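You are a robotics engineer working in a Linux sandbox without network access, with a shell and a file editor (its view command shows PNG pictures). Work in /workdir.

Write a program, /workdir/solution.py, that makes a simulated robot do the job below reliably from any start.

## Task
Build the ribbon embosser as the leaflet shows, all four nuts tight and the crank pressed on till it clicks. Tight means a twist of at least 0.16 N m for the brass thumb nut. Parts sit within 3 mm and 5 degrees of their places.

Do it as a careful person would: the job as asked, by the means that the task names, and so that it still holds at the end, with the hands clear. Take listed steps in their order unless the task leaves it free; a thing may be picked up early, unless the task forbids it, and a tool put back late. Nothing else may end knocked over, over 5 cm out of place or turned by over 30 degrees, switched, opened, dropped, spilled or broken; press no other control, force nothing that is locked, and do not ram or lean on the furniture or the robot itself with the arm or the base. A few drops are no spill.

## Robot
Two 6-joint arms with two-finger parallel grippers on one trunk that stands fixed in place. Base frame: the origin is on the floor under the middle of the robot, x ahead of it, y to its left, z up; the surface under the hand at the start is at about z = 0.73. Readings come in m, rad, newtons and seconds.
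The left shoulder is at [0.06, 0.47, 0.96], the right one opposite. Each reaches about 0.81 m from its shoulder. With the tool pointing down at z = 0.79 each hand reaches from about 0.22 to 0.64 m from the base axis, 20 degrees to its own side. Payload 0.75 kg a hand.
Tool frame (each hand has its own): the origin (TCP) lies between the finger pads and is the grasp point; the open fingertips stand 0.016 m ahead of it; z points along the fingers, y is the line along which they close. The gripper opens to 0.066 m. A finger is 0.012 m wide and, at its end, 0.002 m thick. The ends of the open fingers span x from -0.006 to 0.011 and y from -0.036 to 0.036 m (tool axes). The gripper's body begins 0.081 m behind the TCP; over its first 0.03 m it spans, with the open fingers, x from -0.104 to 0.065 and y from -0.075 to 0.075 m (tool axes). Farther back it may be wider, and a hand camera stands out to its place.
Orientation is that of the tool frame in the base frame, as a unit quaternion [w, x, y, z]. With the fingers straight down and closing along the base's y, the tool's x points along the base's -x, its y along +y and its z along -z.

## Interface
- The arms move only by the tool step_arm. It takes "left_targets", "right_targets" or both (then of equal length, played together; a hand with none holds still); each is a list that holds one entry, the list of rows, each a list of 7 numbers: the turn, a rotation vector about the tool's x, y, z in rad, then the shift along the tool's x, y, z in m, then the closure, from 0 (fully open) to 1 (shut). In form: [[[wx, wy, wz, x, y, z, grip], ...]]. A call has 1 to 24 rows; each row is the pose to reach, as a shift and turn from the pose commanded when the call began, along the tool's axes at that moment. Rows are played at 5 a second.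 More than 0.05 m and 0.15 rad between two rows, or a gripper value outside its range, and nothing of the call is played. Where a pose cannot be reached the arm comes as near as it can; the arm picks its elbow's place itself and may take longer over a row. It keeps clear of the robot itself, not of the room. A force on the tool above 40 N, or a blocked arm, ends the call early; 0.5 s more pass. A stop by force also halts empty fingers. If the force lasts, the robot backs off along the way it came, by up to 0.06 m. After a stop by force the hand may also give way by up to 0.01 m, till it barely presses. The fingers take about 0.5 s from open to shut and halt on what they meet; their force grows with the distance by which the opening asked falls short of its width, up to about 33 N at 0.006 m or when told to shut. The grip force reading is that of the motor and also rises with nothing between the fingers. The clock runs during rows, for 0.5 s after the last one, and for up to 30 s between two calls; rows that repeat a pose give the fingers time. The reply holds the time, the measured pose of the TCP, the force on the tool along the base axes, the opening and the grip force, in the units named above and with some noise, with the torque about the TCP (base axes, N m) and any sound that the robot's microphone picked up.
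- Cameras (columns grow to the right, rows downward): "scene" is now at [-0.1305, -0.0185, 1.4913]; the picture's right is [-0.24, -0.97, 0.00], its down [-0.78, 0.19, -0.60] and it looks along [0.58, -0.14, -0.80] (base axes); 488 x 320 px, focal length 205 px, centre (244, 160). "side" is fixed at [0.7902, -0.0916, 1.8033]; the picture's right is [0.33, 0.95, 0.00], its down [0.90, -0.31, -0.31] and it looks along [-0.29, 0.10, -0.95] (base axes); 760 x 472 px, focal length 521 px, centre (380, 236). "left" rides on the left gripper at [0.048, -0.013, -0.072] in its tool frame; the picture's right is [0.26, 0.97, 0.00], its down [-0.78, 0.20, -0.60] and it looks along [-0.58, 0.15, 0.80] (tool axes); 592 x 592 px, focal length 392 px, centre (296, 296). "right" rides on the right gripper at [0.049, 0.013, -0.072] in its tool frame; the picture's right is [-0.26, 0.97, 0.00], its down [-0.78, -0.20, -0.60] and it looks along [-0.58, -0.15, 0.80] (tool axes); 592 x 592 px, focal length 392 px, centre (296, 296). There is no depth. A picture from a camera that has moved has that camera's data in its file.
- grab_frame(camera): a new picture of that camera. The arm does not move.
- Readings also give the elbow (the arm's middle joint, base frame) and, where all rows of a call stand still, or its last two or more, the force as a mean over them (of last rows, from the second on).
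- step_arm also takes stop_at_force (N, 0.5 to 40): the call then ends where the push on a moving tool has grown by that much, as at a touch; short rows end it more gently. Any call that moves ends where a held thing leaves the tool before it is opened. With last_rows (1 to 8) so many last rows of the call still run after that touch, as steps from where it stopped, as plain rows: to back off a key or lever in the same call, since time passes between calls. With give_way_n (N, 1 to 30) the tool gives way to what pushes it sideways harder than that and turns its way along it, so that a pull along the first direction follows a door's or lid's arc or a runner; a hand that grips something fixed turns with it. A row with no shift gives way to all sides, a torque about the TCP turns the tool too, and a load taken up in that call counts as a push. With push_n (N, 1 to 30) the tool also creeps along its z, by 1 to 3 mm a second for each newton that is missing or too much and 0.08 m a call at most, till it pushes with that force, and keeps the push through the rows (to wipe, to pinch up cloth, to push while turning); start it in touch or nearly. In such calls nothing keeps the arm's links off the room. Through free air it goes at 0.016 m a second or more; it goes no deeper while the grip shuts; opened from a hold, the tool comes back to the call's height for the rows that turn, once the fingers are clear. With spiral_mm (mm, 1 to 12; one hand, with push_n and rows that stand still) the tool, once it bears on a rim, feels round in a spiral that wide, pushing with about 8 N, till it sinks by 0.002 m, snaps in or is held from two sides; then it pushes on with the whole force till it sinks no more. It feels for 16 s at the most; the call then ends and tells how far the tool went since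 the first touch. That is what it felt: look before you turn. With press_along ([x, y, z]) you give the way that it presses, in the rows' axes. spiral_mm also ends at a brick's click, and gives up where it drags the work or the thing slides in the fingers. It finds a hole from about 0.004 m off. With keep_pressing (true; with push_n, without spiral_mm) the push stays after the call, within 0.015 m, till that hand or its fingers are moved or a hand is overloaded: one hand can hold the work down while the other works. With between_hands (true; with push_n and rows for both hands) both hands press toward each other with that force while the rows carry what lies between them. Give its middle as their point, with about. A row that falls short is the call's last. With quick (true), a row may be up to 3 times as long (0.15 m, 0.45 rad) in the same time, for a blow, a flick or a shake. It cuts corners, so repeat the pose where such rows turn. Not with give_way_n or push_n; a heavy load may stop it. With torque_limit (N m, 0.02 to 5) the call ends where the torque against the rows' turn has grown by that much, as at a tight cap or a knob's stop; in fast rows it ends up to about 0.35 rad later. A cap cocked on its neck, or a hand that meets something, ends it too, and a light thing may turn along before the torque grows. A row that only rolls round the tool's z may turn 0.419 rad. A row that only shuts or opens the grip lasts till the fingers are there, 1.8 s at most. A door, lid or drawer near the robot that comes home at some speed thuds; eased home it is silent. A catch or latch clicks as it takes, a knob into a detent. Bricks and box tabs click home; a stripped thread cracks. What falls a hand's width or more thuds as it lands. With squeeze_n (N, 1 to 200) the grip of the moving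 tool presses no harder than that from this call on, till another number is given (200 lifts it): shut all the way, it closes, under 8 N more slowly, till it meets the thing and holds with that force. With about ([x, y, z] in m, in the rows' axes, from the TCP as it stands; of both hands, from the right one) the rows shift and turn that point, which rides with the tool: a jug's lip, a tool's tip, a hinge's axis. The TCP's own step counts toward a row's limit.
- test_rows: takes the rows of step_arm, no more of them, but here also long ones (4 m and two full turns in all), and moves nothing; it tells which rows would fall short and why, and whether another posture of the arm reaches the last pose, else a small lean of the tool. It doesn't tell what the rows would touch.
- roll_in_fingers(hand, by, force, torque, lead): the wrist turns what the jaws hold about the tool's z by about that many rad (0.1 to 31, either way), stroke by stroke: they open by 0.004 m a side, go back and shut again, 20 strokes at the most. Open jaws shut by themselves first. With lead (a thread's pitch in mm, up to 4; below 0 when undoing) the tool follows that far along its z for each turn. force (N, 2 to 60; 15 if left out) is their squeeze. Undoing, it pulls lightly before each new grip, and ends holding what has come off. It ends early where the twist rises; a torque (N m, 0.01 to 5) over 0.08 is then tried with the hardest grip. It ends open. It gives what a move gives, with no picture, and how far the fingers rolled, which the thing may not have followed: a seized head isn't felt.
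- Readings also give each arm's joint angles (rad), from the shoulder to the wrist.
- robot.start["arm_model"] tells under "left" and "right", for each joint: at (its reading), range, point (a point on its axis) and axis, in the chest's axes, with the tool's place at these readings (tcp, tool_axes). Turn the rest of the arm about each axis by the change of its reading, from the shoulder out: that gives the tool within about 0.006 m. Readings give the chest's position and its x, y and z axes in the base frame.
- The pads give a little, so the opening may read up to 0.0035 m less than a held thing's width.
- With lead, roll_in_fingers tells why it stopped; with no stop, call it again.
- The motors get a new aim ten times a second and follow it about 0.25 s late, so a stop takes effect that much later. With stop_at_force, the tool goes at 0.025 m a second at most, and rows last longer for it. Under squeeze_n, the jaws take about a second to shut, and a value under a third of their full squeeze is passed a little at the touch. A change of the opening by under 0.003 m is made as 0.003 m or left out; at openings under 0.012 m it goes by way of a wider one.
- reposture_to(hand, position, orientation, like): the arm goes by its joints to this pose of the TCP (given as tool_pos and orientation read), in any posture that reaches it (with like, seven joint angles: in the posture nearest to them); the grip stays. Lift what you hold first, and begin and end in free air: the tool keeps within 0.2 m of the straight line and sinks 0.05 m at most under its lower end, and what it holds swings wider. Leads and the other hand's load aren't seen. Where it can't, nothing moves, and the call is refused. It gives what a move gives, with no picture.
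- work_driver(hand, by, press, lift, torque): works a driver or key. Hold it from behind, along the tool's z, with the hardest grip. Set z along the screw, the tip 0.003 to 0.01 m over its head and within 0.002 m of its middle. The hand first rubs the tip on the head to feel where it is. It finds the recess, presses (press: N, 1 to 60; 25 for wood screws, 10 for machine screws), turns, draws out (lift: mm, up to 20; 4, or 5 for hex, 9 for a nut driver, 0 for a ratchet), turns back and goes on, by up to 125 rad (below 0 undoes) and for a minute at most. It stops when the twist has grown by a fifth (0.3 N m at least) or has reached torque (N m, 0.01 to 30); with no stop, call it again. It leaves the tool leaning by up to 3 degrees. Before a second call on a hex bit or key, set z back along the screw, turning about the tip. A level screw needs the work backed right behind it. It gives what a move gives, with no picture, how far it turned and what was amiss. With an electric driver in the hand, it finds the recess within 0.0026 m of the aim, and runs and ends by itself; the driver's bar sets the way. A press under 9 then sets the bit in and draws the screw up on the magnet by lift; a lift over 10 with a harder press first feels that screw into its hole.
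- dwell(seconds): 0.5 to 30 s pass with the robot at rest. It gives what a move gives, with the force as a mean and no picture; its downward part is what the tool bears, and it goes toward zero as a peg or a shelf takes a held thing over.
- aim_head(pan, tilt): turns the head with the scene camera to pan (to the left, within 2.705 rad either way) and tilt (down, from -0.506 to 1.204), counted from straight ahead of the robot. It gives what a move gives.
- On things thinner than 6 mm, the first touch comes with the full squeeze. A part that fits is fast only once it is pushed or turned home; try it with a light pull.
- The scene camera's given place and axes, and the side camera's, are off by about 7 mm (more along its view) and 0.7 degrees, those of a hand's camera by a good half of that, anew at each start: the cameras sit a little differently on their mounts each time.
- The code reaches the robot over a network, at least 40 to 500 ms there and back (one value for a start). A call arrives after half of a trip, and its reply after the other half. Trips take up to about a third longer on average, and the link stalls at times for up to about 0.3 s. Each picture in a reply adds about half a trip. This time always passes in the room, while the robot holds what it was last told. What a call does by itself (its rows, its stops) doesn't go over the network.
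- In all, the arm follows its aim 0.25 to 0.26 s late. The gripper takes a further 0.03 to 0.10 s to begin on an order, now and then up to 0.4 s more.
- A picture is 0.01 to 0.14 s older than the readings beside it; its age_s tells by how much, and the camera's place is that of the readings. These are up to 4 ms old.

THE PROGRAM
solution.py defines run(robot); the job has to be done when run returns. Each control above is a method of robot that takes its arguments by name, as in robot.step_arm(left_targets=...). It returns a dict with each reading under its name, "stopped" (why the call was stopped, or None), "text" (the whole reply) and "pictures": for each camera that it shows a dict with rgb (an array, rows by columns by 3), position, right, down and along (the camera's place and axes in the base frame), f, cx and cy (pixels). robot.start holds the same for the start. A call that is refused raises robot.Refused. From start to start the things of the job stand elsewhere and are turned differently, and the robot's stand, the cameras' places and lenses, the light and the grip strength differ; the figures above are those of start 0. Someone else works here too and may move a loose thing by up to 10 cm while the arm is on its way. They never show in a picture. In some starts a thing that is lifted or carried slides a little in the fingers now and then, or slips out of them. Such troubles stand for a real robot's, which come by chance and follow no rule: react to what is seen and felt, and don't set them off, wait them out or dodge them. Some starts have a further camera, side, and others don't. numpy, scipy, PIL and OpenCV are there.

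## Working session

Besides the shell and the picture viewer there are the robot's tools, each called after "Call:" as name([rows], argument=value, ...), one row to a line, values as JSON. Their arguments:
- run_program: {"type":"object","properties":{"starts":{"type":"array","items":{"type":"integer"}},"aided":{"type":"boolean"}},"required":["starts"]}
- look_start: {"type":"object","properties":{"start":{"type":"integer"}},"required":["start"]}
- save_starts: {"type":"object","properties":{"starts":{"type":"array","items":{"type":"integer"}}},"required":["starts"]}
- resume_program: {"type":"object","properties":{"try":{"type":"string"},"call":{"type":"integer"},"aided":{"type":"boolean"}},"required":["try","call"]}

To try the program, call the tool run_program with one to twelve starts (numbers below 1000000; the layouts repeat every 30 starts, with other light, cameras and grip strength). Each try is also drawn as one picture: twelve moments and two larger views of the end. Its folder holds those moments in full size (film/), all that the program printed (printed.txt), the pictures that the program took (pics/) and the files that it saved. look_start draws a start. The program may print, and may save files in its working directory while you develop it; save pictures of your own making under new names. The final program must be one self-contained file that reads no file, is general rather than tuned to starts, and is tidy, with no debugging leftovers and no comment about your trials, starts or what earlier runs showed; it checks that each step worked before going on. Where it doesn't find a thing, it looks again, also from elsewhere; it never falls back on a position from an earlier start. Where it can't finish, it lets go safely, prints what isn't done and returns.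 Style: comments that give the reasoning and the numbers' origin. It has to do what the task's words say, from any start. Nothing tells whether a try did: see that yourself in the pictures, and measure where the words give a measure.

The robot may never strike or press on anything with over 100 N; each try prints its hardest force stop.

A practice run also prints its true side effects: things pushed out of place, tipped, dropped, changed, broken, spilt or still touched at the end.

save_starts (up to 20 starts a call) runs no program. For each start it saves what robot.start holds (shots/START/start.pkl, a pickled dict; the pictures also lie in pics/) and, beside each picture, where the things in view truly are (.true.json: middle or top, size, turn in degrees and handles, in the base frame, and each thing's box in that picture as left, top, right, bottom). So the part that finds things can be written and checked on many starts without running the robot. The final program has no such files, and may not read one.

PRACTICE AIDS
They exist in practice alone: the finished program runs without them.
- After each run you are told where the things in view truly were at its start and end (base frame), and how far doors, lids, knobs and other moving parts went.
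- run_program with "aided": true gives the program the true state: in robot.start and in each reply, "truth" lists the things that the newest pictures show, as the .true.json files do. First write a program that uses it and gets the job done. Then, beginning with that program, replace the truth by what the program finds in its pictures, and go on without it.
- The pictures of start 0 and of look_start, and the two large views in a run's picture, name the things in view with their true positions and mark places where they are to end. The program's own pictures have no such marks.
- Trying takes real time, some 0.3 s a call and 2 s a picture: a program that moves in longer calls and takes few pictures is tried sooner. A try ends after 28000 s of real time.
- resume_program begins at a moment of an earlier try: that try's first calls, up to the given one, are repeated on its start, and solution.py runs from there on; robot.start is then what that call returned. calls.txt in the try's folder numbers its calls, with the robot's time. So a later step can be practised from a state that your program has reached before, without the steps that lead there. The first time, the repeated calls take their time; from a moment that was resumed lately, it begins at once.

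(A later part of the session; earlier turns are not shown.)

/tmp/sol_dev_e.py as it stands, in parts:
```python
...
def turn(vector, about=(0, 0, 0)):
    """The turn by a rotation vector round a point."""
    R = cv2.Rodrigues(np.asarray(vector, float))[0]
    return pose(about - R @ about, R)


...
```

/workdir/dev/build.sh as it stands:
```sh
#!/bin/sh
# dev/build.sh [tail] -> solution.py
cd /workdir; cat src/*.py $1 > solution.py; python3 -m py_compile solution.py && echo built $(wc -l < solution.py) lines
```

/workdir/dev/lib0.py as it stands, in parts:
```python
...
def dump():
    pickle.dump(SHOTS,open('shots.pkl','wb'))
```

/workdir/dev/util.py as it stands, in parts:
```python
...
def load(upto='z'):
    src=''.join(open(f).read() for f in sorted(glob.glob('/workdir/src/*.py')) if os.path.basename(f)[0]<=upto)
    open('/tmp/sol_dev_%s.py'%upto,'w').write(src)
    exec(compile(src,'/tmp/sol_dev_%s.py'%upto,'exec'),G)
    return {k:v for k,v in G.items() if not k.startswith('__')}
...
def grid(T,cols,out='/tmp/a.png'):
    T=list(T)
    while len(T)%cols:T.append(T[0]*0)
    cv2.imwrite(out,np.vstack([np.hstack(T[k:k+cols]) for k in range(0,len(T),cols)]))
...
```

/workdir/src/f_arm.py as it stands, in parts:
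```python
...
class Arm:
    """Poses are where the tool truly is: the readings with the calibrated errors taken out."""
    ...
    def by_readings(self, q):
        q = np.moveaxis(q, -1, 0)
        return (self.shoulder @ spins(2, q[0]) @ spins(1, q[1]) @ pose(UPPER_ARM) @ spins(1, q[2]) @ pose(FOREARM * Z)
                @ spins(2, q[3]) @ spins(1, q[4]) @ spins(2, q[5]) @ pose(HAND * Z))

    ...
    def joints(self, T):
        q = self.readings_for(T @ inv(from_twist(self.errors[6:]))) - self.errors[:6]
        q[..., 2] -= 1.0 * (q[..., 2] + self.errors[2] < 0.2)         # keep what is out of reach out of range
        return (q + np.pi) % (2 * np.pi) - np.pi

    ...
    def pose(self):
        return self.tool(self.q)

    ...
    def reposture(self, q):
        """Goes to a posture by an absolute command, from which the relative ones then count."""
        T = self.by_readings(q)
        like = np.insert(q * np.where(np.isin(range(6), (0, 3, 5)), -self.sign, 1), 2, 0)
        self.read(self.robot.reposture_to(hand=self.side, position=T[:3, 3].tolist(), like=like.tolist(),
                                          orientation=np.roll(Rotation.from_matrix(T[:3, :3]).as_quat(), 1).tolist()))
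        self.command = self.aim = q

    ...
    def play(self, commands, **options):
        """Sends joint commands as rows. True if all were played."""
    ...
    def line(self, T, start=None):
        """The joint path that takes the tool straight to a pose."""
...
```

```bash
cd /workdir; cat > dev/plot.py <<'E'
import numpy as np,cv2
def panel(series,title='',size=(260,200),lines=True):
    im=np.full((size[1],size[0],3),255,np.uint8)
    P=np.concatenate([np.c_[x,y] for x,y in series]);lo,hi=P.min(0),P.max(0);hi=np.maximum(hi,lo+1e-9)
    f=lambda p:((p-lo)/(hi-lo)*[size[0]-16,-(size[1]-36)]+[8,size[1]-8]).astype(int)
    z=f(np.zeros(2));cv2.line(im,(0,z[1]),(size[0],z[1]),(200,200,200));cv2.line(im,(z[0],0),(z[0],size[1]),(200,200,200))
    for k,(x,y) in enumerate(series):
        c=[(200,0,0),(0,0,220),(0,150,0),(0,140,200),(160,0,160),(0,0,0)][k%6];p=f(np.c_[x,y])
        if lines: cv2.polylines(im,[p.astype(np.int32)],False,c,1,cv2.LINE_AA)
        for u in p: cv2.circle(im,tuple(int(v) for v in u),2,c,-1)
    cv2.putText(im,title,(3,11),0,0.38,(0,0,0));cv2.putText(im,'x %.3g..%.3g y %.3g..%.3g'%(lo[0],hi[0],lo[1],hi[1]),(3,23),0,0.38,(0,0,0))
    cv2.rectangle(im,(0,0),(size[0]-1,size[1]-1),(0,0,0));return im
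E
python3 - <<'E'
import sys;sys.path.insert(0,'dev')
from util import *
from plot import panel
T=[]
for s in (24,64):
    L=pickle.load(open('runs/011_start%d/log.pkl'%s,'rb'))
    for o in (0,67):
        q=L[o][1][-1];S=L[o+1:o+42];R=L[o+42:o+66]
        for j in range(6):
            T.append(panel([([1e3*(l[1][-1][j]-q[j]) for l in X],[1e3*(l[2][j]-q[j]) for l in X]) for X in (S,R)],'s%d p%d j%d'%(s,o,j)))
    for l in L:
        if l[0]=='shake': print(l[1][-1],(l[1][-1]-l[2])*1e3,l[3])
grid(T,6)
E
```

```text
[0.49 0.11 1.91 0.   1.12 0.49] [ -0.42 -14.6   -4.62   0.01  -1.19   3.58] [2.9, 1.3, -2.1]
[0.49 0.11 1.91 0.   1.12 0.49] [  0.86 -11.33  -6.84   2.04  -3.23   0.85] [-1.0, -1.4, -2.1]
[ 0.88  0.58  1.2  -0.7   0.95  1.17] [ -0.26 -19.78  -6.66  -7.56   0.38   1.78] [7.3, 9.4, 0.6]
[ 0.88  0.58  1.2  -0.7   0.95  1.17] [ -0.43 -19.66  -6.86  -4.38  -4.2    1.14] [-3.0, -3.7, -2.4]
[ 1.18  0.41  1.42 -1.    1.01  1.13] [  0.6  -18.3  -13.48  -4.84   0.74   0.  ] [-1.7, -6.1, -3.0]
[ 1.07 -0.38  2.36 -0.67  0.89  0.88] [-1.5  -8.78 -6.74  0.25 -3.21 -1.5 ] [1.0, 3.7, -0.4]
[ 0.55  0.09  1.94  0.89  0.3  -1.38] [ -1.99 -14.12 -12.46  28.33   4.97 -29.75] [0.0, 0.2, -3.2]
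[ 1.21  0.6   0.97 -0.23  1.3   0.56] [  0.47 -23.02  -4.93  -3.2   -1.83  -0.57] [-0.7, -0.6, -1.9]
[ 1.32  0.55  1.35 -1.17  0.83  1.88] [ -1.79 -21.69  -7.97  -4.87  -0.64   1.11] [0.7, 7.4, -0.5]
[ 1.    0.77  0.61 -0.69  1.64  1.73] [ -1.28 -20.59 -17.36  -5.1    5.72  -3.46] [10.4, 16.4, 5.2]
[ 0.56  0.56  1.02 -0.32  1.55  1.87] [ -0.33 -16.18  -5.66  -3.35  -2.56   2.09] [4.1, 3.8, 2.4]
[ 0.49 -0.76  2.46 -0.19  1.08  0.95] [-2.19 -3.7  -8.46 -2.46 -5.16 -2.59] [1.8, 1.2, 0.3]
[ 0.89 -0.33  2.3  -0.13  0.21 -0.29] [  1.49 -10.    -9.04 -33.65  -2.12  36.94] [-0.8, 2.4, 0.3]
[ 0.69 -0.53  2.35 -0.09  0.93 -0.26] [-2.64 -6.08 -6.27  6.88 -1.55 -7.31] [1.0, -0.7, -0.5]
[ 0.89 -0.22  2.11 -0.81  1.12  1.61] [-1.74 -8.12 -8.62 -3.6  -3.13 -2.97] [0.1, 0.2, 1.0]
[ 0.85  0.8   0.61 -0.4   1.4   1.32] [  0.52 -20.64  -0.9   -3.82  -8.86   3.45] [-10.3, -13.3, -5.0]
[ 1.14 -0.26  2.15 -0.7   1.13  1.53] [ 0.55 -7.75 -7.61 -4.77 -2.64  1.66] [-0.4, 2.0, -0.8]
[ 1.1   0.19  1.75 -0.85  0.83  0.92] [ -0.76 -16.99  -4.62  -2.75  -1.44   0.72] [3.3, 2.5, -0.7]
[ 0.89  0.59  1.25 -0.99  1.53  2.17] [ -0.03 -18.45 -12.85  -6.1    3.51  -2.55] [1.5, 1.7, -2.1]
[ 1.2   0.42  1.25 -0.33  1.24  0.66] [  0.23 -15.79  -7.11  -1.52   0.14  -0.88] [1.8, 6.4, 2.7]
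[0.49 0.11 1.91 0.   1.12 0.49] [ -0.14 -11.77  -9.23   2.01  -0.4   -0.14] [-1.7, -1.3, -0.9]
[ 0.88  0.58  1.2  -0.7   0.95  1.17] [ -0.83 -17.48  -8.63  -5.54  -0.23   1.52] [2.1, 4.0, 0.5]
[0.49 0.11 1.91 0.   1.12 0.49] [  0.47 -13.94  -5.11   2.02   1.64   4.46] [3.6, 1.0, -2.7]
[0.49 0.11 1.91 0.   1.12 0.49] [ -0.17 -13.69  -9.32  -1.99  -2.39   1.83] [-3.0, -0.7, -3.2]
[ 0.88  0.58  1.2  -0.7   0.95  1.18] [  1.93 -23.36  -3.13  -6.5   -4.     5.49] [2.0, 2.7, 0.1]
[ 0.88  0.58  1.2  -0.7   0.95  1.18] [ -0.64 -17.51 -14.77   1.35   0.04  -6.4 ] [-1.2, -1.1, -1.9]
[ 1.19  0.41  1.42 -1.    1.01  1.13] [  1.6  -13.71  -7.63  -7.13  -0.48   3.78] [-0.3, 1.7, 0.9]
[ 1.07 -0.38  2.36 -0.67  0.89  0.88] [ -1.38 -10.43  -4.61  -5.01  -6.52  -4.01] [1.4, 0.7, 0.9]
[ 0.55  0.09  1.94  0.89  0.3  -1.38] [ -1.56 -13.07  -7.99  -5.6    3.     7.47] [5.3, 1.9, 1.4]
[ 1.21  0.6   0.97 -0.23  1.3   0.56] [ -3.19 -21.76  -6.14   0.94   0.98  -1.22] [3.9, 12.0, 2.9]
[ 1.32  0.55  1.35 -1.17  0.83  1.88] [ -3.61 -27.43  -8.53  -2.14  -0.91  -7.91] [2.5, 6.4, -2.4]
[ 1.    0.77  0.61 -0.69  1.64  1.73] [ -1.78 -20.38  -9.63  -5.21   1.93   1.29] [6.8, 12.9, 2.7]
[ 0.56  0.56  1.02 -0.32  1.55  1.87] [ -0.64 -20.61 -17.05  -5.33   5.98  -3.37] [0.7, 0.4, -2.2]
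[ 0.49 -0.76  2.46 -0.19  1.08  0.95] [ 3.21 -2.12 -9.1  -8.27 -0.7   9.84] [-2.4, 0.7, -0.3]
[ 0.89 -0.33  2.3  -0.13  0.21 -0.29] [ -6.7  -10.77 -10.22  20.33  -4.28 -15.62] [0.2, 2.4, 0.1]
[ 0.69 -0.53  2.35 -0.09  0.93 -0.26] [ -0.65  -5.13 -11.42   0.85  -0.17  -3.72] [1.0, -0.3, -2.7]
[ 0.89 -0.22  2.11 -0.81  1.12  1.61] [  1.48 -10.48  -7.91  -5.01  -1.16   0.59] [0.3, -1.9, -2.4]
[ 0.85  0.8   0.61 -0.4   1.4   1.32] [ -0.59 -14.07 -16.75  -2.78   5.36  -5.76] [7.8, 8.7, 4.2]
[ 1.14 -0.26  2.15 -0.7   1.13  1.53] [-1.73 -8.58 -8.64 -4.19  4.42 -1.49] [1.1, 4.5, 2.8]
[ 1.1   0.19  1.75 -0.85  0.83  0.92] [ -0.73 -15.16  -1.55  -4.02  -0.7   -2.36] [1.1, 4.4, 1.5]
[ 0.89  0.59  1.25 -0.99  1.53  2.17] [ -0.59 -21.61 -12.55  -4.29   2.44   0.1 ] [1.2, 0.6, -2.8]
[ 1.2   0.42  1.25 -0.33  1.24  0.66] [  0.21 -15.93 -13.09  -3.23   5.67   2.41] [2.1, 7.2, 1.5]
[0.49 0.11 1.91 0.   1.12 0.49] [ -0.3  -11.67 -13.51  -1.99   3.77  -0.3 ] [0.6, 0.6, -2.5]
[ 0.88  0.58  1.2  -0.7   0.95  1.18] [  1.04 -19.76  -3.18  -8.69  -5.89  -2.02] [5.6, 6.1, 1.3]
```

View /tmp/a.png

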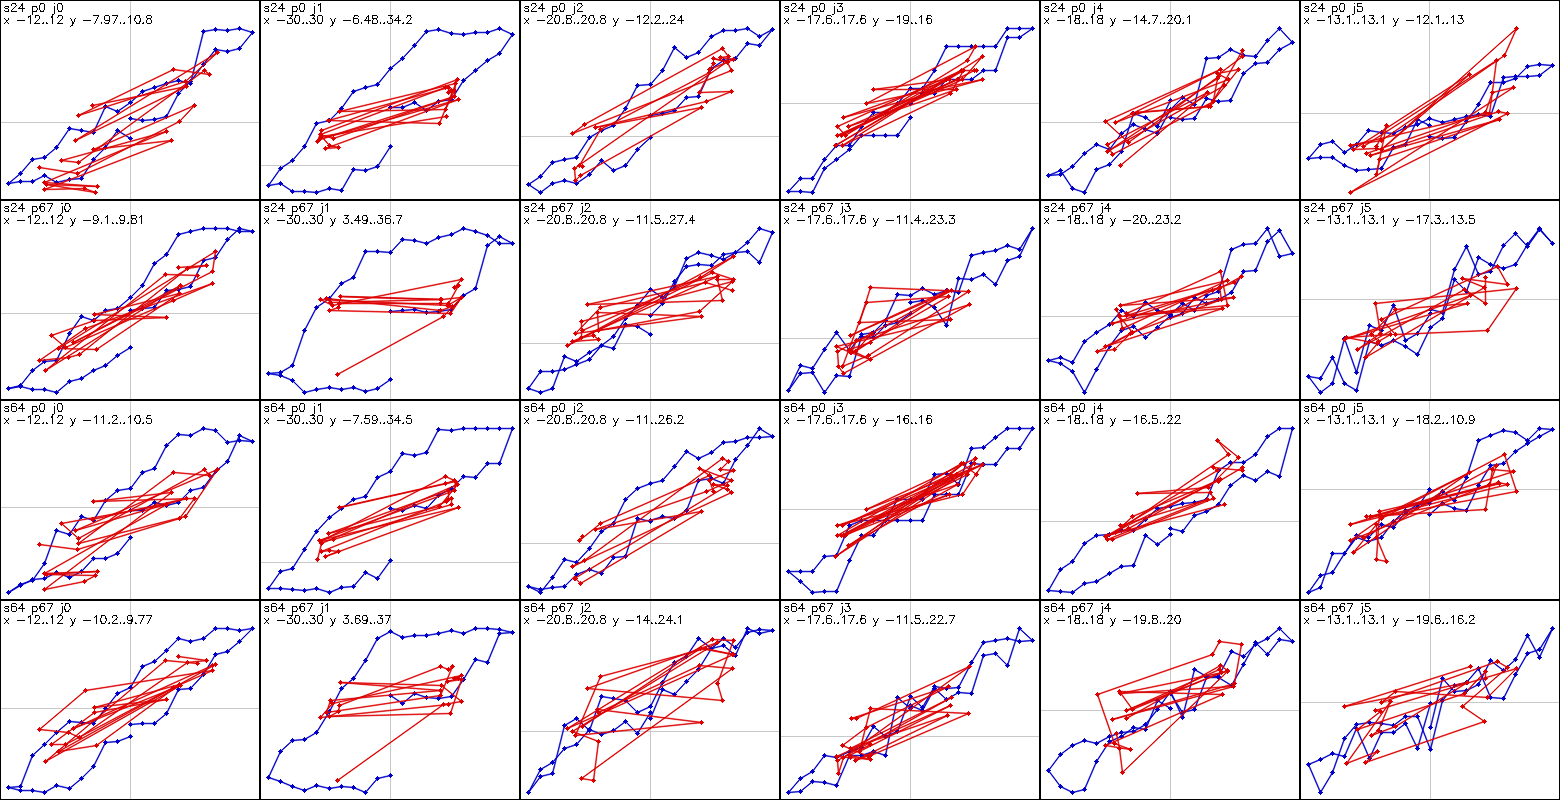

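```bash
cd /workdir; export OMP_NUM_THREADS=1; cat > /tmp/t.py <<'E'
import sys;sys.path.insert(0,'dev')
from util import *
from plot import panel
globals().update(load('f'))
from scipy.optimize import least_squares
class A(Arm):
    def __init__(s): s.shoulder=pose([.06,-.47,.96])
a=A()
def jac(q):
    T=a.by_readings(q);J=[]
    for j in range(6):
        U=a.by_readings(q+1e-5*np.eye(6)[j]);J.append(np.r_[Rotation.from_matrix(U[:3,:3]@T[:3,:3].T).as_rotvec(),U[:3,3]-T[:3,3]]/1e-5)
    return np.array(J).T
T=[]
for s in (24,64):
    L=pickle.load(open('runs/011_start%d/log.pkl'%s,'rb'))
    # torque from the force reading against command error
    E=np.array([l[1][-1]-l[2] for l in L]);tau=np.array([jac(l[2]).T@np.r_[l[4],l[3]] for l in L]);t=np.array([l[5] for l in L])
    for j in range(6): T.append(panel([(E[a_:b_,j]*1e3,tau[a_:b_,j]) for a_,b_ in ((0,67),(67,134),(134,170))],'tau vs err j%d'%j,lines=False))
    if s==24:
        W=np.array([jac(l[2])@e for l,e in zip(L,E)])*1e3
        for j in range(6): T.append(panel([(t[:134],W[:134,j])],'cart err %d'%j))
grid(T,6)
E
python3 /tmp/t.py
```

```text
(no output)
```

View /tmp/a.png

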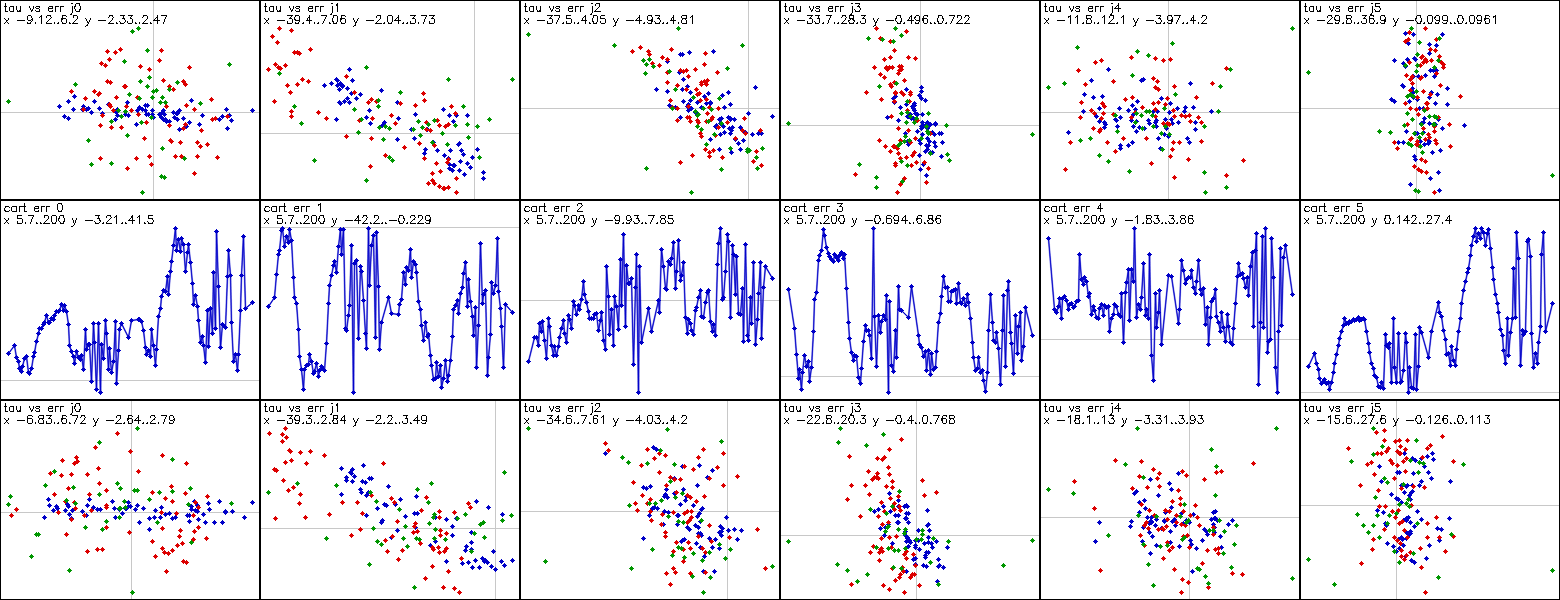

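```bash
cd /workdir; cat > dev/tail_a.py <<'E'

import pickle,time
def run(robot):
    LOG=[]
    A={s:Arm(robot,s) for s in('left','right')}
    DOWN=np.diag([-1.,1,-1])
    for a in A.values():
        a.reposture(a.joints(pose([0.33,0.42*a.sign,1.03],DOWN)))
    a=A['right']
    def do(tag,cmds,**k):
        a.play(cmds,**k);r=a.reply
        LOG.append((tag,np.array(cmds),a.q.copy(),r['clock']))
    q0=a.joints(pose([0.5,-0.12,0.95])@turn(-0.7*Y)@pose(axes=DOWN))
    u=np.array([1,-1,1,1,1,1.])
    for tag,rows,step,n,k in (('A',1,2e-3,36,{}),('Z1',1,0,20,{}),('Z8',8,0,10,{}),('C',1,0.5e-3,36,{}),('D',4,0.5e-3,24,{}),('F',1,2e-3,30,dict(stop_at_force=39))):
        if step: do('go',[q0-0.06*u]);do('go',[q0,q0])
        for i in range(n): do(tag,[a.command+step*u*(j+1) for j in range(rows)],**k)
    pickle.dump(LOG,open('log.pkl','wb'))
E
dev/build.sh dev/tail_a.py
```

```text
built 886 lines
```

Call:
run_program(starts=[24])

```text
start 24: the program ran to its end; ended at 221 s after 166 calls; force stops 0; side effects: none; picture: runs/012_start24/film.png
truly, at the start (base frame, m): white lower bearing middle [0.294, 0.126, 0.746], turned -74.0 degrees; black middle bearing middle [0.361, -0.049, 0.756], turned 104.0 degrees; blue upper bearing middle [0.346, 0.025, 0.752], turned -138.0 degrees; red buffer spring middle [0.407, 0.151, 0.749], turned 23.0 degrees; bridge bar middle [0.312, -0.095, 0.744], turned -90.0 degrees; feed table middle [0.547, -0.205, 0.764], turned -90.0 degrees; white lower bearing middle [0.395, 0.269, 0.746], turned -162.0 degrees; black middle bearing middle [0.367, 0.19, 0.756], turned -18.0 degrees; blue upper bearing middle [0.303, 0.17, 0.752], turned -4.0 degrees; red buffer spring middle [0.274, -0.263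, 0.749], turned -119.0 degrees; bridge bar middle [0.403, -0.184, 0.744], turned 157.0 degrees; feed table middle [0.591, -0.332, 0.764], turned -122.0 degrees; black plain roller middle [0.451, 0.162, 0.756], turned 0.0 degrees; brass pattern roller middle [0.536, 0.151, 0.756], turned 0.0 degrees; brass thumb nut middle [0.273, -0.189, 0.745], turned -67.0 degrees; brass thumb nut middle [0.361, -0.357, 0.745], turned 115.0 degrees
truly, at the end (base frame, m): white lower bearing middle [0.294, 0.126, 0.746], turned -74.0 degrees; black middle bearing middle [0.361, -0.049, 0.756], turned 104.0 degrees; blue upper bearing middle [0.346, 0.025, 0.752], turned -138.0 degrees; red buffer spring middle [0.407, 0.151, 0.749], turned 23.0 degrees; bridge bar middle [0.312, -0.095, 0.744], turned -90.0 degrees; feed table middle [0.547, -0.205, 0.764], turned -90.0 degrees; white lower bearing middle [0.395, 0.269, 0.746], turned -162.0 degrees; black middle bearing middle [0.367, 0.19, 0.756], turned -18.0 degrees; blue upper bearing middle [0.303, 0.17, 0.752], turned -4.0 degrees; red buffer spring middle [0.274, -0.263, 0.749], turned -119.0 degrees; bridge bar middle [0.403, -0.184, 0.744], turned 157.0 degrees; feed table middle [0.591, -0.332, 0.764], turned -122.0 degrees; black plain roller middle [0.451, 0.162, 0.756], turned 0.0 degrees; brass pattern roller middle [0.536, 0.151, 0.756], turned 0.0 degrees; brass thumb nut middle [0.273, -0.189, 0.745], turned -67.0 degrees; brass thumb nut middle [0.361, -0.357, 0.745], turned 115.0 degrees
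```

```bash
cd /workdir; export OMP_NUM_THREADS=1; cat > /tmp/t.py <<'E'
import sys;sys.path.insert(0,'dev')
from util import *
from plot import panel
globals().update(load('f'))
class A(Arm):
    def __init__(s): s.shoulder=pose([.06,-.47,.96])
a=A()
def jac(q):
    T=a.by_readings(q);J=[]
    for j in range(6):
        U=a.by_readings(q+1e-5*np.eye(6)[j]);J.append(np.r_[Rotation.from_matrix(U[:3,:3]@T[:3,:3].T).as_rotvec(),U[:3,3]-T[:3,3]]/1e-5)
    return np.array(J).T
T=[]
L=pickle.load(open('runs/012_start24/log.pkl','rb'))
for tag in ('A','Z1','Z8','C','D','F'):
    S=[l for l in L if l[0]==tag];E=np.array([l[1][-1]-l[2] for l in S])*1e3;W=np.array([jac(l[2])@e for l,e in zip(S,E)]);n=np.arange(len(S))
    print(tag,E.mean(0),'sd',E.std(0),'cart sd',W.std(0),'step sd',np.diff(W,axis=0).std(0))
    T+=[panel([(n,E[:,j]-E[:,j].mean()) for j in range(3)],tag+' j012'),panel([(n,W[:,j]-W[:,j].mean()) for j in range(3)],tag+' rot'),panel([(n,W[:,j]-W[:,j].mean()) for j in range(3,6)],tag+' pos')]
grid(T,6)
E
python3 /tmp/t.py
```

```text
A [  3.72 -34.79  -4.18  -0.67   3.73   1.91] sd [1.5  1.45 2.24 2.88 3.74 3.16] cart sd [3.18 2.84 2.82 0.69 0.68 0.89] step sd [2.6  3.71 3.45 0.51 0.75 0.64]
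Z1 [  1.22 -28.48  -6.72  -0.63   0.83  -0.26] sd [0.38 2.49 1.13 1.23 1.56 0.89] cart sd [1.77 0.58 0.52 0.28 0.1  1.03] step sd [0.9  0.51 0.31 0.07 0.08 0.1 ]
Z8 [ -0.18 -21.75  -7.75  -1.45  -1.    -0.88] sd [0.53 0.87 0.99 0.52 1.93 0.8 ] cart sd [0.66 0.55 0.5  0.16 0.1  0.62] step sd [0.79 0.58 0.34 0.08 0.04 0.11]
C [  2.05 -33.61  -3.43  -0.02   3.19   0.17] sd [2.11 0.89 5.13 4.95 2.61 5.44] cart sd [2.62 2.43 2.93 1.17 0.55 1.23] step sd [1.5  2.21 1.71 0.4  0.32 0.3 ]
D [  4.44 -42.03   5.86  -2.51   2.74   4.5 ] sd [1.53 1.85 2.41 3.2  3.06 3.85] cart sd [2.18 2.74 2.61 0.73 0.62 0.53] step sd [2.52 3.59 2.54 0.73 0.61 0.51]
F [  5.42 -42.81   5.6   -0.69   5.13   2.56] sd [1.58 1.26 2.12 3.02 2.68 3.57] cart sd [2.26 2.32 2.3  0.54 0.75 0.65] step sd [2.32 3.27 2.42 0.48 0.66 0.51]
```

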